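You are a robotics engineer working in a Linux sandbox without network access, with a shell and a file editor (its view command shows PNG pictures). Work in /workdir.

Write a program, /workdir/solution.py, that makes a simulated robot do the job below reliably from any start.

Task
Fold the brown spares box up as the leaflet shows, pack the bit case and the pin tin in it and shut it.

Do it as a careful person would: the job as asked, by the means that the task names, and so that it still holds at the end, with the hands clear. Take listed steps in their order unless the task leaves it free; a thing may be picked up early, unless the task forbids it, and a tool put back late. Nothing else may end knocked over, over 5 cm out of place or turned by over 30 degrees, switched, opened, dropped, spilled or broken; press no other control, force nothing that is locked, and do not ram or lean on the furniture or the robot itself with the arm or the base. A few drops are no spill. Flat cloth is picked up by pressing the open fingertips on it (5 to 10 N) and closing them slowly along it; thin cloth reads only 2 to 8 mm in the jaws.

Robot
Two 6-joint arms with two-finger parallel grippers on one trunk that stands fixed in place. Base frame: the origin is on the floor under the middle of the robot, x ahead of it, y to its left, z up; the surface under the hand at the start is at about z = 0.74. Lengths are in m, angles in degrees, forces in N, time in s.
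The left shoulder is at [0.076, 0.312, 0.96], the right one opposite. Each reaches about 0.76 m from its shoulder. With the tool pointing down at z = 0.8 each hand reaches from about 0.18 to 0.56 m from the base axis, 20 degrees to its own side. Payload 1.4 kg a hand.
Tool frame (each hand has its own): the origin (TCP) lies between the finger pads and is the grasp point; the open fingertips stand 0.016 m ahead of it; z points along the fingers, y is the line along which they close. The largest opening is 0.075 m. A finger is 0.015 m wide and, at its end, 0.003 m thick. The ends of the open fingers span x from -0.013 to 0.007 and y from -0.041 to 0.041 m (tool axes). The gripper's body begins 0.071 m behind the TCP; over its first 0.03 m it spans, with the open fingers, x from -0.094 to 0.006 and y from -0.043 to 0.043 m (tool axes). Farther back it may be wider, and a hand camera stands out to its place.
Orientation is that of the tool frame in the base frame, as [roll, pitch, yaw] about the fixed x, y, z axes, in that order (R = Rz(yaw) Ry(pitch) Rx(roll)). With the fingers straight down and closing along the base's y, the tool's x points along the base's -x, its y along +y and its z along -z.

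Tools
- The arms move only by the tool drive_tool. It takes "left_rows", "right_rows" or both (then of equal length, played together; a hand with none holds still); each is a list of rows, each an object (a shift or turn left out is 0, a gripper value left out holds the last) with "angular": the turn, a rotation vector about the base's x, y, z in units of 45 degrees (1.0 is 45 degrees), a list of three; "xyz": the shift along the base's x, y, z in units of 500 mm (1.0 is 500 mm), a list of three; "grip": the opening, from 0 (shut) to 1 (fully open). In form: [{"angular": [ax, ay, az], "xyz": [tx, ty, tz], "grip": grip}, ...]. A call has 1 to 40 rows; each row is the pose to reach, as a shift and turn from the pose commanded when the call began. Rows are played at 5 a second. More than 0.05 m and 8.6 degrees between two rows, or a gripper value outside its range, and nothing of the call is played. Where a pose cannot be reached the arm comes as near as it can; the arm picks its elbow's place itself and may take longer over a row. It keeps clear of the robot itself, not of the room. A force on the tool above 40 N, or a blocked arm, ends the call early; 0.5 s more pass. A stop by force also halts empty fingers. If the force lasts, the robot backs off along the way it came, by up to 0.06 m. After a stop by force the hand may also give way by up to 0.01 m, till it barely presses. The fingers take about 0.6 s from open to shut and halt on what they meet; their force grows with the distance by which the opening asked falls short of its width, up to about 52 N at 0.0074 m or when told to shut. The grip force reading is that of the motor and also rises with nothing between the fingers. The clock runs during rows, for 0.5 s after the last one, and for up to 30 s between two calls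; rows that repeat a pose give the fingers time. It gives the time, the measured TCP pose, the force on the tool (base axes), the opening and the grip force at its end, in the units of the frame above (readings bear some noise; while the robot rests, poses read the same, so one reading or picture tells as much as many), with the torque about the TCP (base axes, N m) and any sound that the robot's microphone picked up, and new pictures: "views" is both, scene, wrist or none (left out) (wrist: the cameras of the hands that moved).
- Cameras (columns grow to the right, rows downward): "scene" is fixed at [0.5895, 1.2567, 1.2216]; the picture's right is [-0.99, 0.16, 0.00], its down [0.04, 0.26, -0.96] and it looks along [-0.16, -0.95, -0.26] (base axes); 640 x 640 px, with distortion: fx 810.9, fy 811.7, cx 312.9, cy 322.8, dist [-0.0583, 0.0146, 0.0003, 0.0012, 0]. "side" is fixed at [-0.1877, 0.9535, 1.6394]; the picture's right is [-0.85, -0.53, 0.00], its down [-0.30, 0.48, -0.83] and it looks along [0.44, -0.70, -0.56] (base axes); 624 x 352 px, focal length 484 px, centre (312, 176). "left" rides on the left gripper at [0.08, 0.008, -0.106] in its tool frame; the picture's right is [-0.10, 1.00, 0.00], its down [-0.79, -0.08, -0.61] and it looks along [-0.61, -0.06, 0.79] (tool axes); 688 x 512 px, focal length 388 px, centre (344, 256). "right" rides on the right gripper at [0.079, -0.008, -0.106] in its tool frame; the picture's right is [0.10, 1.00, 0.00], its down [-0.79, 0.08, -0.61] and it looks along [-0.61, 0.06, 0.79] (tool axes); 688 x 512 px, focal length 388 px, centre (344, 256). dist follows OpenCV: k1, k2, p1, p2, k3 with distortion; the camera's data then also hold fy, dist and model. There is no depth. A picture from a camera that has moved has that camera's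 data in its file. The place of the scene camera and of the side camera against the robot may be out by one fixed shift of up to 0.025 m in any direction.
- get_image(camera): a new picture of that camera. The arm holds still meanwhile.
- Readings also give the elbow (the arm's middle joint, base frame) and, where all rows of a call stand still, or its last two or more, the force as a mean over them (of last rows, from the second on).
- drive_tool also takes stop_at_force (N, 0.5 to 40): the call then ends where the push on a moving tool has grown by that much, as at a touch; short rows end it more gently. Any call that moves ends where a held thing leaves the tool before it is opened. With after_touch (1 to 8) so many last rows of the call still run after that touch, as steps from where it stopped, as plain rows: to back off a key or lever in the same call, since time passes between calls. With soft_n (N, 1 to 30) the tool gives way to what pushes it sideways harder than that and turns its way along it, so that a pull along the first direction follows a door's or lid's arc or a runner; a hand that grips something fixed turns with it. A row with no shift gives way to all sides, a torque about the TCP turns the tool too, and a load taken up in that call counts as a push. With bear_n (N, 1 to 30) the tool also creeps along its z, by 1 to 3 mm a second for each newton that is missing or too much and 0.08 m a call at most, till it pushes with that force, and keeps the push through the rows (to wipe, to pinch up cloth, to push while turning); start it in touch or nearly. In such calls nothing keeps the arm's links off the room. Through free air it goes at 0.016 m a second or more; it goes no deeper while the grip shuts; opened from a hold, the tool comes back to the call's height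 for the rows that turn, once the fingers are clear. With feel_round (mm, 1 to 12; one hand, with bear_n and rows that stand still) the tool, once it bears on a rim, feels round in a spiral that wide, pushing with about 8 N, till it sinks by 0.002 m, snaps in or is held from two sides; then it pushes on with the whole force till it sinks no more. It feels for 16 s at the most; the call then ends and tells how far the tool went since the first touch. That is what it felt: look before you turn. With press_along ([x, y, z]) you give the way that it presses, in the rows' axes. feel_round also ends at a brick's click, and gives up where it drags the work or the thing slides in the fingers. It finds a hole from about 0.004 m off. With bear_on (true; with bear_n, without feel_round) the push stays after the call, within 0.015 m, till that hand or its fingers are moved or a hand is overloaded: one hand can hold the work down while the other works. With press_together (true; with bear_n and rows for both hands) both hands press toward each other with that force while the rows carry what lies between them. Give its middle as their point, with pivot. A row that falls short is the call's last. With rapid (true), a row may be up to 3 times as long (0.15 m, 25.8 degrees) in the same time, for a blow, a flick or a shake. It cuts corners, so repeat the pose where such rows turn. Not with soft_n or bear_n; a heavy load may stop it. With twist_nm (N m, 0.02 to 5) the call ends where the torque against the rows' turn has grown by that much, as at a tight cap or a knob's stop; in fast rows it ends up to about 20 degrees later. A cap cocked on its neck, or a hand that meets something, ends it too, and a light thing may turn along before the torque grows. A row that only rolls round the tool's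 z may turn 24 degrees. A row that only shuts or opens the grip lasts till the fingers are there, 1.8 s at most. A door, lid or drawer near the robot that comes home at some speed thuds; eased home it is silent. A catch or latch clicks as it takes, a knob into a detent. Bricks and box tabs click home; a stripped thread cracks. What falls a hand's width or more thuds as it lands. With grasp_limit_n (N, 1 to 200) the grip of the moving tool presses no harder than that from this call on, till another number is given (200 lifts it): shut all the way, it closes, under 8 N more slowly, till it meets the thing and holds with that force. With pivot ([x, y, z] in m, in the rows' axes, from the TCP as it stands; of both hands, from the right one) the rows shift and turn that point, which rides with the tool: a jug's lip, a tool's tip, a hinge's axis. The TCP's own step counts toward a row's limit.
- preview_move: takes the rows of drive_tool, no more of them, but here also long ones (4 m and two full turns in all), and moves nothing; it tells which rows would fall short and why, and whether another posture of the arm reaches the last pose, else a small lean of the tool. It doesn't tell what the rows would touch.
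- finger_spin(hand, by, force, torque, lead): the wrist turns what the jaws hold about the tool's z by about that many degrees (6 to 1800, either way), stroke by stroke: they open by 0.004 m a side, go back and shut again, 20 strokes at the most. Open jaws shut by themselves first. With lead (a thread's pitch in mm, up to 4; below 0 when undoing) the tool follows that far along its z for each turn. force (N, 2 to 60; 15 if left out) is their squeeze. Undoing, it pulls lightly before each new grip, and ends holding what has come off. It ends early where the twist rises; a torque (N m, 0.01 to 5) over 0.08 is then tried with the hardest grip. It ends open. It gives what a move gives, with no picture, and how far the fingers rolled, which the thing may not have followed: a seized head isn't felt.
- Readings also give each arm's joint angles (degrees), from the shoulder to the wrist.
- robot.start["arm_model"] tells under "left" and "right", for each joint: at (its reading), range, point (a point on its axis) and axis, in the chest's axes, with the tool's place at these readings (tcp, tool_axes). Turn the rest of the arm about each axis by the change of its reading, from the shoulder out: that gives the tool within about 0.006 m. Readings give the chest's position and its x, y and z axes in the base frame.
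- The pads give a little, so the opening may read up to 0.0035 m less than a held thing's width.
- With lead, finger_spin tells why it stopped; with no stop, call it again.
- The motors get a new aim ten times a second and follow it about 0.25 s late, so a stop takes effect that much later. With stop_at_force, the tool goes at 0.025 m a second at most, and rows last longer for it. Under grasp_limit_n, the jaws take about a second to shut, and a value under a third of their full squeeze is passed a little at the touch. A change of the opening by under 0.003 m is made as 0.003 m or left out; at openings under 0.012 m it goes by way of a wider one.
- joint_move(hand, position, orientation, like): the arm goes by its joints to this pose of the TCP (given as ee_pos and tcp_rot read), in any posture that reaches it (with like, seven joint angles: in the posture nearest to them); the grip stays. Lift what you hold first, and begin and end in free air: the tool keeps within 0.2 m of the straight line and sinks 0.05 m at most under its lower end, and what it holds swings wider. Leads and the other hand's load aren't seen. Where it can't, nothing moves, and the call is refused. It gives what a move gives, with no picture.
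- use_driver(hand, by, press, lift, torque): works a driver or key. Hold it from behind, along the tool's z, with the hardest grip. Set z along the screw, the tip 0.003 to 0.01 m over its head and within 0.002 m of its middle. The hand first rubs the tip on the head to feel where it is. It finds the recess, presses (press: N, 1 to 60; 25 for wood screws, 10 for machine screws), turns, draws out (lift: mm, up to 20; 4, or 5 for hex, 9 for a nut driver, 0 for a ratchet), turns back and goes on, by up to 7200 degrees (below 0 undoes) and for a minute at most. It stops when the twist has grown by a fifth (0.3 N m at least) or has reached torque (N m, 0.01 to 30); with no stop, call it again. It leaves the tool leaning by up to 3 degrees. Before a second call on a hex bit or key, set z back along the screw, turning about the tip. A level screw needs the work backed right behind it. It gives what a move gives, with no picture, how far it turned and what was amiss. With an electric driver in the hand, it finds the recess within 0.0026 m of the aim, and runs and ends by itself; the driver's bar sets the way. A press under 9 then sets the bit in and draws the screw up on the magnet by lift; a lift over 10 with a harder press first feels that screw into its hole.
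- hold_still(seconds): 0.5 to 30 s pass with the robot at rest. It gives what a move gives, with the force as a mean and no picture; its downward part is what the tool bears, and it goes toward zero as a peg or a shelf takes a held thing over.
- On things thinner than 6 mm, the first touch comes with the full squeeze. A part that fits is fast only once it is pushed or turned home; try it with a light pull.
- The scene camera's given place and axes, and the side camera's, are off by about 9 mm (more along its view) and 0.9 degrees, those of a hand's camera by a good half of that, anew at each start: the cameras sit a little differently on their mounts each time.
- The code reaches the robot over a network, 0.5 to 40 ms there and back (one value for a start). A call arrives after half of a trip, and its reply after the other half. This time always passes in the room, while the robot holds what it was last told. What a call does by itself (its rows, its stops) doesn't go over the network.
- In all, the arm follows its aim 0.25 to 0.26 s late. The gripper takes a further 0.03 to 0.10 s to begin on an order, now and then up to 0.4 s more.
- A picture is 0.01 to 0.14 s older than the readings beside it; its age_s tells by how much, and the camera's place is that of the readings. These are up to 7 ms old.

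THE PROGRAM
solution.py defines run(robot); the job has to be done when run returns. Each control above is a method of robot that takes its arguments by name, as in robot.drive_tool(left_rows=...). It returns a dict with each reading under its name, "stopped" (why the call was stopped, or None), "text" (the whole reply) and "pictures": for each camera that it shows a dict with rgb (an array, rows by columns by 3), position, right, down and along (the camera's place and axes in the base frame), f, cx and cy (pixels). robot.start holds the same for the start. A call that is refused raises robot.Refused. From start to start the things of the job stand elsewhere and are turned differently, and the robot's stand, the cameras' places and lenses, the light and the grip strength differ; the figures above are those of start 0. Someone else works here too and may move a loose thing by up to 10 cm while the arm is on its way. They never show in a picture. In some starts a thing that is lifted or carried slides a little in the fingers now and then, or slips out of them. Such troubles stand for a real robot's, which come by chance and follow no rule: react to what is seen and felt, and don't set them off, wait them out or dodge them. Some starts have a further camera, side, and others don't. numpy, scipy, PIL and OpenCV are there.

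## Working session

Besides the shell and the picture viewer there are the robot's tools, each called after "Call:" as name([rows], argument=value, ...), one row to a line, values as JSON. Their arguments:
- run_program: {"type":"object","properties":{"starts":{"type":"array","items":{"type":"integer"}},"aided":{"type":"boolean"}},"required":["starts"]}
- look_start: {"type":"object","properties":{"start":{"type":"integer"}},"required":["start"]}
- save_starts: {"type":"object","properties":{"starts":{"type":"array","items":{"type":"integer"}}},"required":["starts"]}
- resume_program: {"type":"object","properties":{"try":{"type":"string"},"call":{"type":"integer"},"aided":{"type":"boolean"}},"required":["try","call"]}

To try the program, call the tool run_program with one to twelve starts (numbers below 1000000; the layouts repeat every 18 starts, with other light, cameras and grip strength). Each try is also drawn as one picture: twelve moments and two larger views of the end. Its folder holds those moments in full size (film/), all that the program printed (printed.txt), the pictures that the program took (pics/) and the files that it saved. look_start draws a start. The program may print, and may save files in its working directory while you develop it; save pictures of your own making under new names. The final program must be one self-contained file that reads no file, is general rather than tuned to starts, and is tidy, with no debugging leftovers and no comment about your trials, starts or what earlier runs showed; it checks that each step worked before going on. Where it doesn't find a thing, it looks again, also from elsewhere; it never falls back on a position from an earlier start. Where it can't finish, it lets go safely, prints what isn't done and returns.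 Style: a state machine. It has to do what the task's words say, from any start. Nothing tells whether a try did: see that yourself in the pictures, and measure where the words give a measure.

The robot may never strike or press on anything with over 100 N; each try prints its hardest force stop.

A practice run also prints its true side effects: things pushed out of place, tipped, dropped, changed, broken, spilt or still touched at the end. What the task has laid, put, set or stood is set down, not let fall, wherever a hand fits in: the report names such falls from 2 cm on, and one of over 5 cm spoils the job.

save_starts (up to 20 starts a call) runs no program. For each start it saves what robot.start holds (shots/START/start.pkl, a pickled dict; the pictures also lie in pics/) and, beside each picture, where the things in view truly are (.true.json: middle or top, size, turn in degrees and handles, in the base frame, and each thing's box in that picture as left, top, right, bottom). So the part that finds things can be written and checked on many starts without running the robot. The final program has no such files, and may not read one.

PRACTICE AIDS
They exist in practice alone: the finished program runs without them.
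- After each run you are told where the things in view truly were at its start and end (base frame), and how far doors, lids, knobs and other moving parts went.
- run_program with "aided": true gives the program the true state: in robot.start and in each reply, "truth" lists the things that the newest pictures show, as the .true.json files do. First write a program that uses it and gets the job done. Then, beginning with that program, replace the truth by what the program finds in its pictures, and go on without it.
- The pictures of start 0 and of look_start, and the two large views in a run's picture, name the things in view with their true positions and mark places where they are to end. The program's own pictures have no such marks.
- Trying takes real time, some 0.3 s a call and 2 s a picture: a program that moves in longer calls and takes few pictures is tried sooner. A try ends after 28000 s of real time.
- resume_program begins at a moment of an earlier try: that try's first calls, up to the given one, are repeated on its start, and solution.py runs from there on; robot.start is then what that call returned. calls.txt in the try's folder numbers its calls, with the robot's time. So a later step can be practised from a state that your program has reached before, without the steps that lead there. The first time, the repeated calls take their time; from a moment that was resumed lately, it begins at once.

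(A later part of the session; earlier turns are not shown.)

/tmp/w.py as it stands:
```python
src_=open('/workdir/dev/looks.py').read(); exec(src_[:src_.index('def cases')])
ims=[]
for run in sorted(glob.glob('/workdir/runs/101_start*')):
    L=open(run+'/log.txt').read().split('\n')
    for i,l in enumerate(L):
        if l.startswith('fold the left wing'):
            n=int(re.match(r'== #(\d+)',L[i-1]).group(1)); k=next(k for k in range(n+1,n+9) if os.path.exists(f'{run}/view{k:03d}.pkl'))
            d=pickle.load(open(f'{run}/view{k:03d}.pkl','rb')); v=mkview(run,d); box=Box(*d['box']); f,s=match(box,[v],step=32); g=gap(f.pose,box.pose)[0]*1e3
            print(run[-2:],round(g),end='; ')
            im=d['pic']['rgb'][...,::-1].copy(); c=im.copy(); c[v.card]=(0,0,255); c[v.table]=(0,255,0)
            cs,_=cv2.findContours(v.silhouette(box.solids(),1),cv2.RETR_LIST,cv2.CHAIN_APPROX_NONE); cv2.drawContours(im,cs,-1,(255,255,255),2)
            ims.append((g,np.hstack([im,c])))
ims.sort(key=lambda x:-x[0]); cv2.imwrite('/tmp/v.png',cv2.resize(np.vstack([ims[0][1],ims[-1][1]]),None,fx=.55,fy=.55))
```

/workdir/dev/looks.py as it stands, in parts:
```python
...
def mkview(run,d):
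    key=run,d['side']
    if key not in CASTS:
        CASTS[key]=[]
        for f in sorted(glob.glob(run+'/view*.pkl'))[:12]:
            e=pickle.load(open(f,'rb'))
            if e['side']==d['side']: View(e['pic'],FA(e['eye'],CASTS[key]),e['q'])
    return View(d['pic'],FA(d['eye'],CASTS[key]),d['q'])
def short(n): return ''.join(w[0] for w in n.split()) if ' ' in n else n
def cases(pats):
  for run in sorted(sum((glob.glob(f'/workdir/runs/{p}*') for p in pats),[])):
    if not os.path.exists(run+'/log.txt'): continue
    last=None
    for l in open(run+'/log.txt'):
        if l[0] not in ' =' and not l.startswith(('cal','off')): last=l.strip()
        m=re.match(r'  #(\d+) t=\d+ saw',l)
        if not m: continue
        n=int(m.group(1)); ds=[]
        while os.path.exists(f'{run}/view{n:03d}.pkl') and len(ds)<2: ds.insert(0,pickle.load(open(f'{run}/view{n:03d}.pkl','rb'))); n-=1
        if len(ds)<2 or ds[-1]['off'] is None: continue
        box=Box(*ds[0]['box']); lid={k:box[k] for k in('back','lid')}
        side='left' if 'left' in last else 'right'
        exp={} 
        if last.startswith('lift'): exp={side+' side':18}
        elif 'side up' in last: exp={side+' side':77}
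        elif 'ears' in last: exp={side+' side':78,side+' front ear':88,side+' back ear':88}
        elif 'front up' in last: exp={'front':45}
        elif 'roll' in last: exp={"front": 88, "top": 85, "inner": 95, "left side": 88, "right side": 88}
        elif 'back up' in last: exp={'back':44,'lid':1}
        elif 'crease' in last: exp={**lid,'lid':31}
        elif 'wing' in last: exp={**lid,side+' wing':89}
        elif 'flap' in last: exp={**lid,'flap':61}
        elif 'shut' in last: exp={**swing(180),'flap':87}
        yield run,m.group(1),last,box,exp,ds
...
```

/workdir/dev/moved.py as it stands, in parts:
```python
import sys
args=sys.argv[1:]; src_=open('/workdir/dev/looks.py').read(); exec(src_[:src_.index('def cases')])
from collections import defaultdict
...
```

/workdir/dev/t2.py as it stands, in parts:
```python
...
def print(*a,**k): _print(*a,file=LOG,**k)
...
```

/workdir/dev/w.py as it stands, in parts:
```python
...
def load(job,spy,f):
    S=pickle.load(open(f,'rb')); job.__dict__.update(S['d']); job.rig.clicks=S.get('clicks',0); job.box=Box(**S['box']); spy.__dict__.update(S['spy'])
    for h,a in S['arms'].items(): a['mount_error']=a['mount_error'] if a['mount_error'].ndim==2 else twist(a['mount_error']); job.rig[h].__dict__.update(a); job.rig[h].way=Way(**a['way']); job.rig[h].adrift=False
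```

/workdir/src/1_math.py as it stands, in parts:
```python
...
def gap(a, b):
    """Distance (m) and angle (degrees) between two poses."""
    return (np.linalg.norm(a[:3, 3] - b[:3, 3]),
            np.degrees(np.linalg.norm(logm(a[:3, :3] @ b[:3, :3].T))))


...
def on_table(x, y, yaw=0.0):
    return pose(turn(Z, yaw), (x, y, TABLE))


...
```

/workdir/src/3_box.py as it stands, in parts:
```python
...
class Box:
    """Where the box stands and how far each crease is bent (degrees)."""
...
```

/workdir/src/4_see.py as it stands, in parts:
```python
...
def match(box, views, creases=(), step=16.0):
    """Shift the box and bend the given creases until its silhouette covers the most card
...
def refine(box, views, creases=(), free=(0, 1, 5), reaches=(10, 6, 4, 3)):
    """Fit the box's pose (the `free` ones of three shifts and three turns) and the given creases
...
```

```bash
cd /workdir; cat > /tmp/k.py <<'E'
src_=open('/workdir/dev/looks.py').read(); exec(src_[:src_.index('def cases')])
for run in ('/workdir/runs/103_start73','/workdir/runs/103_start83'):
    print(run[-2:])
    for f in sorted(glob.glob(run+'/view0[0-4]*.pkl'))[4:22]:
        d=pickle.load(open(f,'rb')); b=d['truth']['B']; box=Box(on_table(*b['centre'][:2],b['yaw']+90)); v=mkview(run,d)
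        found,n,sh=refine(match(box,[v])[0],[v],free=range(6),reaches=(24,14,8,5,3,3))
        print(' ',f[-7:-4],d['side'][0],np.round(b['centre'][:2],3),b['yaw'],n,'%.2f'%sh,'%.0f %.1f'%(gap(found.pose,box.pose)[0]*1e3,gap(found.pose,box.pose)[1]),end=';')
    print()
E
python3 /tmp/k.py | sed 's/  */ /g'
```

```text
73
 009 r [ 0.407 -0.049] -94.0 186 1.00 14 3.0; 011 r [ 0.407 -0.049] -94.0 139 0.99 13 3.1; 013 r [ 0.407 -0.049] -94.0 159 1.00 13 3.0; 015 r [ 0.407 -0.049] -94.0 183 1.00 13 2.9; 017 r [ 0.407 -0.049] -94.0 204 1.00 13 3.0; 019 r [ 0.407 -0.049] -94.0 107 1.00 18 2.7; 021 r [ 0.407 -0.049] -94.0 193 1.00 17 2.7; 023 r [ 0.407 -0.049] -94.0 176 1.00 21 3.2; 025 r [ 0.407 -0.049] -94.0 143 1.00 15 3.0; 028 l [ 0.407 -0.049] -94.0 180 1.00 26 4.1; 030 l [ 0.407 -0.049] -94.0 189 1.00 30 4.3; 032 l [ 0.407 -0.049] -94.0 161 1.00 22 3.7; 034 l [ 0.407 -0.049] -94.0 178 0.99 16 4.7; 036 l [ 0.407 -0.049] -94.0 108 1.00 20 4.4; 038 l [ 0.407 -0.049] -94.0 188 1.00 30 4.6; 040 l [ 0.407 -0.049] -94.0 149 0.99 19 4.6; 042 l [ 0.407 -0.049] -94.0 168 1.00 19 4.6; 044 l [ 0.407 -0.049] -94.0 168 1.00 27 4.2;
83
 009 r [0.457 0.059] 163.0 194 1.00 23 3.0; 011 r [0.457 0.059] 163.0 155 1.00 18 2.5; 013 r [0.457 0.059] 163.0 208 1.00 18 3.0; 015 r [0.457 0.059] 163.0 135 1.00 14 3.3; 017 r [0.457 0.059] 163.0 167 0.99 18 2.5; 019 r [0.457 0.059] 163.0 247 1.00 20 2.9; 021 r [0.457 0.059] 163.0 139 1.00 17 3.1; 023 r [0.457 0.059] 163.0 89 1.00 21 3.0; 025 r [0.457 0.059] 163.0 168 1.00 23 3.1; 028 l [0.457 0.059] 163.0 176 1.00 6 4.4; 030 l [0.457 0.059] 163.0 208 1.00 18 4.6; 032 l [0.457 0.059] 163.0 182 1.00 11 4.9; 034 l [0.457 0.059] 163.0 179 1.00 18 4.9; 036 l [0.457 0.059] 163.0 200 1.00 9 4.6; 038 l [0.457 0.059] 163.0 104 0.95 77 10.9; 040 l [0.457 0.059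] 163.0 329 1.00 14 4.4; 042 l [0.457 0.059] 163.0 199 1.00 16 4.2; 044 l [0.457 0.059] 163.0 219 1.00 10 4.3;
```

```bash
cd /workdir; ls; wc -l src/*; cat dev/mk.sh dev/go.sh dev/tr.sh
```

```text
dev
pics
runs
shots
solution.py
src
start0
  141 src/1_math.py
  269 src/2_arm.py
  118 src/3_box.py
  214 src/4_see.py
  262 src/5_base.py
  489 src/6_fold.py
  176 src/7_pack.py
  125 src/8_job.py
 1794 total
cd /workdir; cat src/[1-9]_*.py "$@" > solution.py
# usage: go.sh STOP MAXT [run state-call]
cd /workdir; R=None; [ -n "$3" ] && R="'$(ls -d /workdir/runs/$3*|tail -1)/state$4.pkl'"
echo "VERBOSE=${V:-True}; STOP='$1'; MAXT=$2; RESUME=$R" > dev/cfg.py; sh dev/mk.sh dev/w.py dev/cfg.py dev/t2.py $X
# troubles and repeats of a batch
cd /workdir; for r in runs/$1*; do echo -n "${r##*t} "; grep -E '^[a-zA-Z]|trouble' $r/log.txt | grep -v -E '^(cal|off)' | sed -E 's/ the / /g; s/ over until.*//' | cut -c1-70 | awk '/trouble/{print "[" p " ->" $0 "]"; next} {if($0==p && $0!~/^(put|move|pack)/) print "[again " $0 "]"; p=$0}' | tr '\n' ' ' | sed -E 's/ +trouble://g'; echo; done
```

```bash
cd /workdir; cat src/1_math.py src/2_arm.py src/3_box.py
```

```text
"""Fold the spares box, pack the bit case and the pin tin in it and shut it.

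The hand cameras are calibrated on the flat blank and then follow a hinged model
of the box. The job is a state machine: every state has a test on what was last
seen and felt, and the first state whose test fails is the one to run.
"""
import re
from collections import Counter
from contextlib import suppress
from dataclasses import dataclass, field, replace
from functools import partial
from itertools import islice, permutations, product
from typing import Callable

import cv2
import numpy as np
from scipy.ndimage import map_coordinates
from scipy.spatial import cKDTree
from scipy.spatial.transform import Rotation

MM = 1e-3
TABLE = 0.74
SIDES = {"left": 1, "right": -1}
OTHER = {"left": "right", "right": "left"}
X, Y, Z = np.eye(3)
DOWN = np.diag([-1.0, 1.0, -1.0])


class Trouble(Exception):
    """A step did not go as planned."""


class Shortfall(Trouble):
    """A hand has not got as far as it was sent."""


# ---------------------------------------------------------------- geometry

def unit(v):
    v = np.asarray(v, float)
    return v / np.linalg.norm(v)


def sin(degrees):
    return np.sin(np.radians(degrees))


def cos(degrees):
    return np.cos(np.radians(degrees))


def bearing(v):
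    return np.degrees(np.arctan2(v[1], v[0]))


def wrap(degrees):
    return (degrees + 180) % 360 - 180


def expm(v):
    """Rotation matrix of a rotation vector."""
    return cv2.Rodrigues(np.array(v, float))[0]


def logm(r):
    return Rotation.from_matrix(r).as_rotvec()


def turn(axis, degrees):
    return expm(unit(axis) * np.radians(degrees))


def squared(m):
    u, _, v = np.linalg.svd(m)
    return u @ v


def pose(r=None, p=(0, 0, 0)):
    t = np.eye(4)
    if r is not None:
        t[:3, :3] = r
    t[:3, 3] = p
    return t


def inv(t):
    return pose(t[:3, :3].T, -t[:3, :3].T @ t[:3, 3])


def apply(t, points):
    return np.asarray(points, float) @ t[:3, :3].T + t[:3, 3]


def twist(x):
    return pose(expm(x[3:6]), x[:3])


def about(point, axis, degrees):
    """The motion that turns space about a line."""
    r = turn(axis, degrees)
    return pose(r, point - r @ point)


def blend(a, b, s):
    r = expm(s * logm(b[:3, :3] @ a[:3, :3].T)) @ a[:3, :3]
    return pose(r, a[:3, 3] + s * (b[:3, 3] - a[:3, 3]))


def gap(a, b):
    """Distance (m) and angle (degrees) between two poses."""
    return (np.linalg.norm(a[:3, 3] - b[:3, 3]),
            np.degrees(np.linalg.norm(logm(a[:3, :3] @ b[:3, :3].T))))


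def robust_fit(residuals, spread):
    """The parameters, expected within `spread` of zero, that make the residuals least; outliers count less."""
    x = np.zeros(len(spread))
    for step in range(6):
        misses = residuals(x)
        if step < 2:
            rates = np.array([(residuals(x + nudge) - misses) / 1e-5 for nudge in np.eye(len(x)) * 1e-5])
        weighted = rates / (1 + (step >= 2) * (misses / 3) ** 2)
        x = x - np.linalg.solve(weighted @ rates.T + np.diag(spread ** -2), weighted @ misses + x / spread ** 2)
    return x


def on_table(x, y, yaw=0.0):
    return pose(turn(Z, yaw), (x, y, TABLE))


def yaw_of(t):
    return bearing(t[:2, 0])


def hand(heading, lean=0.0, toward=None):
    """Tool orientation: fingers down, the camera looking along `heading`, then
    leant so that the tips point `lean` degrees to the bearing `toward`."""
    axis = np.cross(turn(Z, heading if toward is None else toward) @ X, Z)
    return turn(axis, lean) @ turn(Z, heading) @ DOWN


# ---------------------------------------------------------------- arms

JOINTS, ELBOW = [0, 1, 3, 4, 5, 6], 2
JOINT_STIFFNESS = np.array([80.0, 80.0, 80.0, 10.0, 10.0, 10.0])  # N m / rad
JOINT_PLAY = 0.004                     # rad by which friction makes a joint trail
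JOINT_SAG = np.array([0.0, 0.024, 0.03, 0.11, 0.13, 0.1])         # rad for each m of the hand's lever
HAND_WEIGHT = (-0.02, 0.0, -0.113)     # where the hand's weight acts, tool frame
WIDE = 75.0                            # the largest opening, mm
FULL_GRIP = 200                        # lifts the limit on the grip's force
TIP = np.array([-0.002, 0.0, 0.016])   # between the fingertips, tool frame
PLATFORM = (0.19, 0.855)               # the robot's deck lies behind this x and below this z


@dataclass(frozen=True)
class Way:
    """A waypoint: the true tool pose, the opening (mm), and the force (base axes)
    that the tool is to exert at `point` (tool frame)."""
    pose: np.ndarray
    opening: float = 0.0
    push: np.ndarray = field(default_factory=lambda: np.zeros(3))
    point: np.ndarray = field(default_factory=TIP.copy)

    def moved(self, motion):
        return replace(self, pose=motion @ self.pose)

    def up(self, mm):
        return self.moved(pose(p=Z * mm * MM))

    def back(self, mm):
        return replace(self, pose=self.pose @ pose(p=-Z * mm * MM))

    def opened(self, mm):
        return replace(self, opening=mm)

    def pressing(self, newtons):
        return replace(self, push=-Z * newtons)

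    def toward(self, other, s):
        return Way(blend(self.pose, other.pose, s), self.opening + s * (other.opening - self.opening),
                   self.push + s * (other.push - self.push), self.point + s * (other.point - self.point))

    def hull(self):
        """Points on the gripper's body, wrist, camera and fingers, base frame."""
        points = list(product(np.linspace(-94, 6, 7), np.linspace(-43, 43, 6), (-71, -101)))
        points += [(32 * cos(a), 32 * sin(a), z) for a in range(0, 360, 45) for z in (-120, -150, -180, -210)]
        points += product((65, 95), (-15, 15), (-121, -91))
        for back in np.linspace(0, 87, 8):
            thick = 3 + min(0.38 * back, 25)
            points += [(x, e * (self.opening / 2 + y), 16 - back) for e in (1, -1) for y in (0, thick)
                       for x in np.linspace(-8 - min(0.7 * back, 45), 5, 3)]
        return apply(self.pose, np.array(points) * MM)


def touch(frame, spot, rot, opening=0.0, push=(0, 0, 0), at=(0, 0, 0)):
    """The waypoint that brings the point `at` (mm from between the fingertips, tool axes)
    to `spot` (mm). Spot, orientation and push are given in `frame`."""
    point = TIP + np.array(at) * MM
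    return Way(frame @ pose(rot, np.array(spot) * MM - rot @ point), opening, frame[:3, :3] @ push, point)


def camera_pose(picture):
    axes = np.array([picture["right"], picture["down"], picture["along"]]).T
    return pose(squared(axes), picture["position"])


class Arm:
    """One arm: its kinematics, its calibration and what it was last told.
    `read` poses are those of the motors, `true` poses are calibrated."""

    def __init__(self, start, side):
        self.side, self.sign, self.casts = side, SIDES[side], []
        model, chest = start["arm_model"][side], np.array(start["chest position"])
        self.q0 = np.radians(np.array(model["at"])[JOINTS])
        self.limits = np.radians(np.array(model["range"])[JOINTS])
        self.points = np.array(model["point"])[JOINTS] + chest
        self.axes = np.array([unit(a) for a in np.array(model["axis"])[JOINTS]])
        self.tool0 = pose(squared(np.array(model["tool_axes"]).T), model["tcp"] + chest)
        self.calibrate(np.zeros(18))
        self.take(start)
        self.mount = inv(self.read) @ camera_pose(start["pictures"][side])
        self.settle()

    def calibrate(self, errors):
        """Adopt the errors of the camera's mount, of the joints' zeros and of the arm's foot, six each."""
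        self.mount_error, self.offsets = twist(errors[:6]), errors[6:12]
        self.foot_error = pose(p=self.points[0]) @ twist(errors[12:]) @ pose(p=-self.points[0])

    def take(self, reply):
        key = self.side + "_"
        rot = Rotation.from_euler("xyz", reply[key + "tcp_rot"], degrees=True)
        self.read = pose(rot.as_matrix(), reply[key + "ee_pos"])
        self.joints = list(reply[key + "joint angles"])
        self.q = np.radians(np.array(self.joints)[JOINTS])
        self.opening = reply[key + "grip_width"] / MM

    def settle(self):
        """Take the measured pose as the commanded one."""
        self.command, self.way, self.adrift = self.read, Way(self.tool, self.opening), False
        self.aim, self.lead = self.reach(self.way, self.q)[0], np.zeros(6)

    def chain(self, q):
        """Tool pose, joint axes and joint points for joint angles q."""
        r, p, axes, points = np.eye(3), np.zeros(3), [], []
        for axis, point, angle in zip(self.axes, self.points, q - self.q0):
            axes.append(r @ axis)
            points.append(r @ point + p)
            step = expm(axis * angle)
            p = p + r @ (point - step @ point)
            r = r @ step
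        return pose(r, p) @ self.tool0, np.array(axes), np.array(points)

    def fk(self, q):
        return self.chain(q)[0]

    def ik(self, target, q=None):
        """Joint angles for a pose and their margin to the limits (degrees; < 0: out of reach)."""
        if q is None:
            q = [-self.sign * np.radians(self.facing(target[:3, 3])), 0.6, 1.0, 1.0, 1.57, 0.0]
        q, weight = np.array(q, float), np.array([1, 1, 1, 0.2, 0.2, 0.2])
        for _ in range(25):
            t, axes, points = self.chain(q)
            error = np.r_[target[:3, 3] - t[:3, 3], logm(target[:3, :3] @ t[:3, :3].T)]
            if np.abs(error).max() < 2e-5:
                q[5] = np.radians(wrap(np.degrees(q[5])))
                read = q - self.offsets
                return q, np.degrees(min((read - self.limits[:, 0]).min(), (self.limits[:, 1] - read).min()))
            jac = np.vstack([np.cross(axes, t[:3, 3] - points).T, axes.T]) * weight[:, None]
            step = np.linalg.solve(jac.T @ jac + 1e-6 * np.eye(6), jac.T @ (error * weight))
            q += step * min(1, 0.5 / np.abs(step).max())
        return q, -90.0

    def reach(self, way, q=None):
        """The true joint angles for a waypoint, and their margin."""
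        return self.ik(inv(self.foot_error) @ way.pose, q)

    def torques(self, q, point, force):
        """The joint torques of a force (base axes) at a point of the tool."""
        t, axes, points = self.chain(q)
        return (np.cross(apply(t, point) - points, force) * axes).sum(1)

    def misreading(self, q):
        """By how much the true joint angles exceed the motors' readings."""
        return self.offsets + JOINT_SAG * self.torques(q, HAND_WEIGHT, -Z)

    def truly(self, q):
        """The true tool pose at the joint readings q."""
        return self.foot_error @ self.fk(q + self.misreading(q))

    def facing(self, point):
        """The bearing of a point from the arm's foot."""
        return bearing(point[:2] - self.points[0, :2])

    def read_joints(self, read):
        return self.ik(read, self.q)[0]

    @property
    def tool(self):
        return self.truly(self.read_joints(self.read))

    def eye(self, q):
        """The true camera pose at the joint readings q."""
        return self.truly(q) @ self.mount @ self.mount_error

    def commands(self, ways):
        """The poses to command along these waypoints: the soft joints are led by
        their play and wound up by the torque that the push takes."""
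        poses, aim, lead = [], self.aim, self.lead
        for way in ways:
            q, margin = self.reach(way, aim)
            if margin < -5:
                raise Trouble(f"the {self.side} hand cannot reach")
            lead, aim = np.clip(lead + 2 * (q - aim), -JOINT_PLAY, JOINT_PLAY), q
            wind_up = self.torques(q, way.point, way.push) / JOINT_STIFFNESS
            poses.append((self.fk(q - self.misreading(q - self.offsets) + lead + wind_up), way, aim, lead))
        return poses

    def row(self, command, opening):
        return {"xyz": list((command[:3, 3] - self.command[:3, 3]) / 0.5),
                "angular": list(np.degrees(logm(command[:3, :3] @ self.command[:3, :3].T)) / 45),
                "grip": float(np.clip(opening / WIDE, 0, 1))}


class Rig:
    """Both arms, moved along waypoints."""

    def __init__(self, robot):
        self.robot, self.clicks = robot, 0
        self.arms = {side: Arm(robot.start, side) for side in SIDES}

    def __getitem__(self, side):
        return self.arms[side]

    def rows(self, paths, speed, spin):
        """Waypoints at 5 a second; hands pass their n-th waypoints together."""
        now, rows = {side: self[side].way for side in paths}, {side: [] for side in paths}
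        for i in range(max(map(len, paths.values()))):
            then, seconds = {side: path[min(i, len(path) - 1)] for side, path in paths.items()}, 0.2
            for a, b in zip(now.values(), then.values()):
                distance, angle = gap(a.pose, b.pose)
                seconds = max(seconds, distance / speed, angle / spin, abs(a.opening - b.opening) / 125,
                              np.linalg.norm(a.push - b.push) / 12.5)
            count = int(np.ceil(seconds * 5 - 1e-6))
            for side in paths:
                rows[side] += [now[side].toward(then[side], (j + 1) / count) for j in range(count)]
            now = then
        return rows

    def play(self, paths, speed=0.1, spin=35, hold=0.2, carrying=False, **options):
        """Move along the paths (side -> waypoints) and rest for `hold` seconds."""
        todo = self.rows(paths, speed, spin)
        todo = {side: self[side].commands(ways + ways[-1:] * round(hold * 5)) for side, ways in todo.items()}
        while count := min(40, *map(len, todo.values())):
            rows = {side + "_rows": [self[side].row(step[0], step[1].opening) for step in steps[:count]]
                    for side, steps in todo.items()}
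            reply = self.call(self.robot.drive_tool, **rows, **options)
            lost = not carrying and re.search(r"row (\d+).*held thing left", reply["stopped"] or "")
            if reply["stopped"] and not lost:
                raise Trouble(reply["stopped"])
            self.note_shortfall(reply["text"])
            if lost:
                row = min(count, int(lost.group(1)))
                return self.go_on({side: [step[1] for step in steps[row - 1:]] for side, steps in todo.items()})
            for side, steps in todo.items():
                arm = self[side]
                arm.command, arm.way, arm.aim, arm.lead = steps[count - 1]
                del steps[:count]

    def go_on(self, paths):
        """Card also leaves the jaws by design. The stop that follows leaves both hands slack,
        so they take up their pushes again and finish the move; its caller reads the opening."""
        paths = {side: paths.get(side, [arm.way]) for side, arm in self.arms.items()}
        for side, arm in self.arms.items():
            arm.settle()
            arm.way, arm.adrift = arm.way.opened(paths[side][0].opening), True
        self.play(paths, 0.2, hold=0)

    def note_shortfall(self, text):
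        """Rows may fall a little short; the hand's command is then to be taken anew."""
        for side, report in re.findall(r"(left|right) hand out of reach(.*)", text):
            misses = np.array(re.findall(r"short by ([\d.]+) m and ([\d.]+)", report), float)
            if not len(misses) or (misses > (0.008, 5)).any():
                raise Shortfall(f"the {side} hand fell short")
            self[side].adrift = True

    def call(self, control, **arguments):
        try:
            reply = control(**arguments)
        except self.robot.Refused as refusal:
            raise Trouble(f"refused: {refusal}")
        for arm in self.arms.values():
            arm.take(reply)
        self.clicks += "click" in reply["text"]
        return reply

    def relax(self, *sides):
        """Command the hands to where they are, so that they don't push and their commands are known."""
        for side in sides:
            arm = self[side]
            read, angles = arm.read, Rotation.from_matrix(arm.read[:3, :3]).as_euler("xyz", degrees=True)
            self.call(self.robot.joint_move, hand=side, position=list(read[:3, 3]), orientation=list(angles),
                      like=arm.joints)
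            arm.settle()
            arm.command = read

    def view(self, side):
        arm, picture = self[side], self.robot.get_image(camera=side)["pictures"][side]
        return View(picture, arm, arm.read_joints(camera_pose(picture) @ inv(arm.mount)))


# ---------------------------------------------------------------- the box
# Box frame: u toward the lid, v to the left, z up from the table; mm on the flat blank.

CARD = 3.0
FOLD, WALL, SIDE_FOLD, LID_FOLD, WING_FOLD, FLAP_FOLD = 61.5, 43.0, 91.5, 104.5, 87.0, 218.0
EAR_FOLD, INNER_FOLD = 58.2, -111.3


def mirrored(half):
    return half + [(u, -v) for u, v in half[::-1]]


def blank():
    """Panel name -> (parent, point on the crease, axis of the crease, outline); parents come first."""
    panels = {
        "base": (None, None, None, mirrored([(-FOLD, SIDE_FOLD), (FOLD, SIDE_FOLD)])),
        "front": ("base", (-FOLD, 0), Y, mirrored([(-104.6, 93.2), (-FOLD, 93.2)])),
        "top": ("front", (-104.6, 0), Y, mirrored([(INNER_FOLD, 89.0), (-104.6, 89.4)])),
        "inner": ("top", (INNER_FOLD, 0), Y, mirrored([(-152.4, 86.3), (INNER_FOLD, 89.0)])),
        "back": ("base", (FOLD, 0), -Y, mirrored([(FOLD, 91.8), (LID_FOLD, 91.8)])),
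        "lid": ("back", (LID_FOLD, 0), -Y, mirrored([(LID_FOLD, 87.3), (FLAP_FOLD, 87.6)])),
        "flap": ("lid", (FLAP_FOLD, 0), -Y, mirrored([(FLAP_FOLD, 82.5), (253.1, 70.6)])),
    }
    for side, e in SIDES.items():
        for name, parent, (u0, v0), axis, outline in (
                (" tab", "inner", (-152.4, 0), Y, [(-152.4, 33), (-155.4, 35), (-155.4, 66), (-152.4, 68)]),
                (" side", "base", (0, SIDE_FOLD), e * X,
                 [(-EAR_FOLD, SIDE_FOLD), (-EAR_FOLD, 135), (EAR_FOLD, 135), (EAR_FOLD, SIDE_FOLD)]),
                (" front ear", side + " side", (-EAR_FOLD, 0), Y,
                 [(-EAR_FOLD, 95.1), (-114, 95.1), (-114, 123), (-93.8, 133.1), (-EAR_FOLD, 133.1)]),
                (" back ear", side + " side", (EAR_FOLD, 0), -Y,
                 [(EAR_FOLD, 133), (89, 133), (108.9, 122.9), (108.9, 95), (EAR_FOLD, 95)]),
                (" wing", "lid", (0, WING_FOLD), e * X, [(110.6, 87), (112.6, 94.4), (118, 102.2), (129.4, 111.6),
                                                         (149.2, 122.3), (197.8, 122.3), (211.3, 87)])):
            panels[side + name] = (parent, (u0, e * v0), axis, [(u, e * v) for u, v in outline])
    return panels


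def both_faces(points):
    return np.array([(u, v, z) for z in (0, CARD) for u, v in points]) * MM


def rim(outline, spacing=4.0):
    """Points along a panel's edges, on both its faces, and the edges' directions."""
    points, directions = [], []
    for a, b in zip(np.array(outline), np.roll(outline, -1, 0)):
        length = np.linalg.norm(b - a)
        for s in np.linspace(3, length - 3, int(length / spacing)) if length > 7 else ():
            points.append(a + (b - a) * s / length)
            directions.append(np.r_[(b - a) / length, 0])
    return both_faces(points), np.array(directions * 2)


PANELS = blank()
CORNERS = {name: both_faces(panel[3]) for name, panel in PANELS.items()}
RIMS = {name: rim(panel[3]) for name, panel in PANELS.items()}


def lineage(name):
    """The creases between the base and a panel."""
    return [] if name == "base" else lineage(PANELS[name][0]) + [name]


def crease(name, angle):
    _, point, axis, _ = PANELS[name]
    return about(np.r_[point, CARD / 2] * MM, axis, angle)


@dataclass(frozen=True)
class Box:
    """Where the box stands and how far each crease is bent (degrees)."""
    pose: np.ndarray
    angles: dict = field(default_factory=lambda: dict.fromkeys(PANELS, 0.0))

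    def __getitem__(self, name):
        return self.angles[name]

    def at(self, where):
        return replace(self, pose=where)

    def bent(self, angles):
        return replace(self, angles={**self.angles, **angles})

    def local(self, name, angles=None):
        """The motion that takes a panel from the flat blank to its place, in the box frame."""
        angles, motion = {**self.angles, **(angles or {})}, np.eye(4)
        for link in lineage(name):
            motion = motion @ crease(link, angles[link])
        return motion

    def on(self, name, point, angles=None):
        """Where a point of the blank (mm) lies in the box frame, and its panel's inward normal."""
        motion = self.local(name, angles)
        return apply(motion, np.array(point) * MM) / MM, motion[:3, 2]

    def frames(self):
        frames = {"base": self.pose}
        for name, (parent, *_) in PANELS.items():
            if parent:
                frames[name] = frames[parent] @ crease(name, self[name]) if self[name] else frames[parent]
        return frames

    def solids(self):
        return [apply(frame, CORNERS[name]) for name, frame in self.frames().items()]

    def edges(self):
        """Points on all edges, the edges' directions and the names of their panels."""
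        frames = self.frames()
        return (np.vstack([apply(frames[name], RIMS[name][0]) for name in PANELS]),
                np.vstack([RIMS[name][1] @ frames[name][:3, :3].T for name in PANELS]),
                np.concatenate([[name] * len(RIMS[name][0]) for name in PANELS]))


def spring(angle, length=186.0):
    """The torque (N m) that bends a fresh crease of this length (mm) so far."""
    return 0.0046 * length / 186 * (min(angle, 15) + 0.35 * max(0, angle - 15))
```

```bash
cd /workdir; cat src/5_base.py
```

```text
# ---------------------------------------------------------------- keeping track

HEAD_ROOM = 1.01   # nothing on the table is higher than this
ARM_ERRORS = np.repeat((0.005, 0.007, 0.01, 0.035, 0.006, 0.005), 3)   # their usual sizes, as in Arm.calibrate


def parked(side):
    return Way(pose(hand(0, 15), (0.23, SIDES[side] * 0.33, 1.0)), WIDE)


def viewpoint(target, heading, out, height, roll=0.0):
    """The hand's waypoint for a picture of `target` from `out` short of it and `height` above it."""
    rot = hand(heading, bearing((height, out)) - 26) @ turn(Z, roll)
    eye = np.r_[target[:2], TABLE + height] - turn(Z, heading) @ X * out
    return Way(pose(rot, eye - rot @ (0.08, 0, -0.106)), WIDE)


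def between(ways, spacing=0.025):
    """The waypoints with others put in between them."""
    dense = ways[:1]
    for a, b in zip(ways, ways[1:]):
        distance, angle = gap(a.pose, b.pose)
        count = int(max(distance / spacing, angle / 15)) + 1
        dense += [a.toward(b, (i + 1) / count) for i in range(count)]
    return dense


class Bench:
    """The robot at its table: what it knows of the room, the box and the items, and how it finds out."""

    def __init__(self, robot):
        self.rig, self.box, self.items = Rig(robot), None, {}
        self.play = self.rig.play
        x, y = MAP_FROM[:, None, None] + np.indices(MAP_SHAPE) * CELL
        self.room = distance_to((x > 0.65) | (x > 0.29) & (y < -0.19))
        self.calibrated, self.rng = False, np.random.default_rng(0)

    @property
    def latched(self):
        """Whether the front's tabs have been heard to click."""
        return self.rig.clicks > 0

    def obstacles(self, but=None):
        """Points on the box and on the items, except the one named."""
        points = [self.box.edges()[0]] if self.box else [np.zeros((1, 3))]
        for name, where in self.items.items():
            if name != but:
                grid = product(np.linspace(-0.5, 0.5, 8), np.linspace(-0.5, 0.5, 6), (0.5, 1))
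                points.append(apply(where, np.array(list(grid)) * ITEMS[name] * MM))
        return cKDTree(np.vstack(points))

    def leeway(self, points):
        """How far the points keep from the deck and from the ground plan of what stands in the room (m)."""
        x, _, z = points.T
        return min(np.maximum(x - PLATFORM[0], z - PLATFORM[1]).min() + 0.008, z.min() - TABLE + 0.01,
                   np.maximum(look_up(self.room, points), z - HEAD_ROOM).min())

    def fits(self, side, ways, avoid=None, leeway=0.008):
        """Whether the hand can follow these waypoints clear of the room and of the points to avoid."""
        q = None
        for way in between(ways):
            points = way.hull()
            if self.leeway(points) < leeway or avoid is not None and avoid.query(points)[0].min() < 0.007:
                return False
            q, margin = self.rig[side].reach(way, q)
            if margin < 3 or q[ELBOW] < np.radians(20):
                return False
        return True

    def risen(self, side, mm=0):
        """The hand's waypoint, free of any push, so much higher."""
        return self.rig[side].way.pressing(0).up(mm)

    def lift(self, *sides, by=70):
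        self.play({side: [self.risen(side), self.risen(side, 10), self.risen(side, by)] for side in sides}, 0.12)

    def homeward(self, side, way, mm):
        return way.moved(pose(p=turn(Z, self.rig[side].facing(way.pose[:3, 3])) @ X * -mm * MM))

    def route(self, side, goal):
        """Waypoints to the goal through free air: straight if that is clear, else over the top."""
        def overhead(way):
            foot, facing = self.rig[side].points[0, :2], self.rig[side].facing(way.pose[:3, 3])
            spot = foot + unit(way.pose[:2, 3] - foot) * min(np.linalg.norm(way.pose[:2, 3] - foot), 0.44)
            return Way(pose(hand(facing, 25), (*spot, 1.04)), way.opening)

        now, avoid = self.risen(side), self.obstacles()
        rise = max(0, min(TABLE + 0.15, goal.pose[2, 3]) - now.pose[2, 3]) / MM
        starts = (self.homeward(side, now.up(rise), mm) for mm in (0, 30, 60))
        start = next((way for way in starts if self.rig[side].reach(way)[1] > 0), now)
        leeway = min(0.012, self.leeway(start.hull()), self.leeway(goal.hull())) - 0.004
        for via in ([], [overhead(goal)], [overhead(start)]):
            if self.fits(side, between([start, *via, goal])[1:-1], avoid, leeway):
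                return [start, *via, goal]
        return [start, overhead(start), overhead(goal), goal]

    def travel(self, ways):
        self.rig.relax(*(side for side in ways if self.rig[side].adrift))
        self.play({side: self.route(side, way) for side, way in ways.items()}, 0.2, hold=0.4)
        if any(gap(self.rig[side].tool, way.pose)[0] > 0.025 for side, way in ways.items()):
            raise Shortfall("a hand has not arrived")

    def confirm(self, side):
        """See from where this hand is that the box has not been moved."""
        distance, angle = gap(match(self.box, [self.rig.view(side)], step=32)[0].pose, self.box.pose)
        if distance > 0.018 or angle > 8:
            raise Trouble("the box is not where it was")

    def approach(self, ways):
        """Travel to waypoints over the box, and have the first hand look at it from there."""
        self.travel(ways)
        self.confirm(next(iter(ways)))

    def haul(self, tracks, newtons):
        """Press fingertips on a thing and take it along their tracks. The soft arms trail, so they are led on."""
        paths = {side: [track[0], track[0].pressing(newtons)] for side, track in tracks.items()}
        for side, track in tracks.items():
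            for a, b in zip(track, track[1:]):
                push = newtons * (0.55 * unit(b.pose[:3, 3] - a.pose[:3, 3]) - Z)
                paths[side] += [replace(a.toward(b, s), push=push) for s in (0.2, 1)]
        self.play({side: [track[0].up(12)] for side, track in tracks.items()}, 0.15)
        self.play(paths, 0.06)
        for _ in range(3):
            lags = {side: (path[-1].pose - self.rig[side].tool)[:3, 3] * (1, 1, 0) for side, path in paths.items()}
            if max(map(np.linalg.norm, lags.values())) < 0.003:
                break
            self.play({side: [replace(self.rig[side].way, push=self.rig[side].way.push + np.clip(250 * lag, -2, 2))]
                       for side, lag in lags.items()})
        self.play({side: [path[-1].pressing(newtons), path[-1].pressing(0), path[-1].pressing(0).up(15)]
                   for side, path in paths.items()}, 0.06)

    def park(self, *sides):
        self.travel({side: parked(side) for side in sides})

    def survey(self):
        """Pictures of the whole table."""
        views = []
        for x, y in ((0.27, 0.30), (0.30, 0.13)):
            self.travel({side: Way(pose(hand(0, 8), (x, e * y, 1.04)), WIDE) for side, e in SIDES.items()})
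            views += [self.rig.view(side) for side in SIDES]
        return views

    def posture(self, side, box, roll):
        """A waypoint, drawn at random, from which the hand sees the blank with its wrist rolled about so far."""
        arm, rng = self.rig[side], self.rng
        for _ in range(120):
            target = apply(box.pose, (rng.uniform(-0.02, 0.08), 0, 0))
            rot = (turn(Z, arm.facing(target)) @ turn(Y, -rng.uniform(0, 32)) @ turn(X, rng.uniform(-25, 25))
                   @ turn(Z, arm.sign * roll * rng.uniform(0.8, 1)) @ DOWN)
            eye = target - rot @ (-0.38, 0, 0.92) * rng.uniform(0.21, 0.31)
            way = Way(pose(rot, eye - rot @ (0.08, 0, -0.106)), WIDE)
            x, y, z = way.pose[:3, 3]
            if z > TABLE + 0.07 and arm.sign * y > -0.12 and x > 0.22 and self.fits(side, [way, arm.way]):
                return way

    def blank_views(self, side, box):
        """Pictures of the flat blank from postures that between them move every joint,
        each with the blank's pose as it sees it."""
        sights = []
        for roll in (0, -40, -75, -100, -20, 35, 70, 100, 30):
            if way := self.posture(side, box, roll):
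                try:
                    self.play({side: [way]}, 0.2, hold=0.4)
                except Shortfall:
                    self.rig.relax(side)
                view = self.rig.view(side)
                found, borders, share = refine(match(box, [view])[0], [view], free=range(6),
                                               reaches=(24, 14, 8, 5, 3, 3))
                if borders > 100 and share > 0.92:
                    sights.append((view, inv(view.eye) @ found.pose))
        return sights

    def calibrate(self):
        """Find the blank, and the errors of the arms that make all pictures of it agree."""
        box = search(Box(np.eye(4)), self.survey())
        if box is None:
            raise Trouble("no blank in sight")
        sights = []
        for side in ("right", "left"):
            self.park(OTHER[side])
            sights += self.blank_views(side, box)
        if min(sum(view.arm is self.rig[side] for view, _ in sights) for side in SIDES) < 5:
            raise Trouble("too few good pictures of the blank")

        def residuals(x):
            for arm, errors in zip(self.rig.arms.values(), x[3:].reshape(2, 18)):
                arm.calibrate(errors)
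            self.box, misses = box.at(box.pose @ twist((x[0], x[1], 0, 0, 0, x[2]))), []
            for view, seen in sights:
                miss = seen @ inv(self.box.pose) @ view.arm.eye(view.q)
                turned = logm(miss[:3, :3])
                misses += [(miss[:3, 3] + np.cross(turned, (0, 0, 0.15))) / 0.0005, turned / np.radians(0.15)]
            return np.concatenate(misses)

        fit = robust_fit(residuals, np.r_[0.05, 0.05, 0.1, ARM_ERRORS, ARM_ERRORS])
        agreed = np.abs(residuals(fit)).mean() < 1.5
        residuals(fit * agreed)
        for arm in self.rig.arms.values():
            arm.way = replace(arm.way, pose=arm.truly(arm.read_joints(arm.command)))
        if not agreed:
            raise Trouble("the pictures of the blank disagree")
        for view, _ in sights:
            view.eye = view.arm.eye(view.q)
        self.map_room([view for view, _ in sights] + self.survey())
        self.calibrated = True

    def map_room(self, views):
        """Note the items, and take as free only what shows bare table, the blank or an item."""
        for name in ITEMS:
            self.note_item(name, views)
        loose = self.box.solids() + [item_solid(name, where) for name, where in self.items.items()]
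        free = np.any([view.mapped(view.table) for view in views], 0) | (distance_to(footprint(loose)) < 0.012)
        free[:round((0.28 - MAP_FROM[0]) / CELL)] = True
        self.room = distance_to(cv2.morphologyEx((~free).astype(np.uint8), cv2.MORPH_OPEN, np.ones((9, 9))) > 0)

    def note_item(self, name, views):
        """Note the item's pose from the picture that shows it best. Gives the misfit there (mm)."""
        found = [item for item in (find_item(name, view) for view in views) if item]
        where, misfit = min(found, key=lambda item: item[1], default=(None, np.inf))
        if misfit < 30:
            self.items[name] = where
        return misfit

    def lookouts(self, side):
        """The waypoints from which this hand can look at the box, the best first."""
        e, target = SIDES[side], apply(self.box.pose, (0.015, 0, 0))
        ways = (viewpoint(target + Y * e * aside, -e * heading, out, height) for heading, out, height, aside in
                ((78, 0.215, 0.27, 0), (55, 0.2, 0.3, 0.04), (95, 0.2, 0.31, 0.03), (30, 0.15, 0.31, 0.07)))
        return (way for way in ways if self.fits(side, [way]))

    def look(self, expected=None, sides=SIDES):
        """Find the box again, how its lid stands, and how far the creases are bent that were to come
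        to the expected angles."""
        raised_lid = {name: self.box[name] for name in ("back", "lid") if self.box["back"] > 20}
        expected, views = {**raised_lid, **(expected or {})}, []
        self.box = self.box.at(on_table(*self.box.pose[:2, 3], yaw_of(self.box.pose)))
        lookouts = {side: self.lookouts(side) for side in sides}
        for attempt in range(3):
            ways = {side: way for side in sides if (way := next(lookouts[side], None))}
            if ways:
                self.travel(ways)
                views += [self.rig.view(side) for side in ways]
            if attempt == 2 and len(sides) == 2:
                views += self.survey()
            guesses = [self.box.bent(expected), self.box] if expected else [self.box]
            if attempt:
                guesses += [found for guess in guesses if (found := search(guess, views))]
            box, borders, share = fitted(guesses, views, expected)
            if borders > 60 * len(sides) and share > 0.7:
                self.box = box
                for name in ITEMS:
                    self.glimpse(name, views)
                return views
        raise Trouble("the box is not to be seen")

    def glimpse(self, name, views):
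        """Note the item's pose if one of the pictures shows all of it."""
        known = dict(self.items)
        if self.note_item(name, views) > 8:
            self.items = known
```

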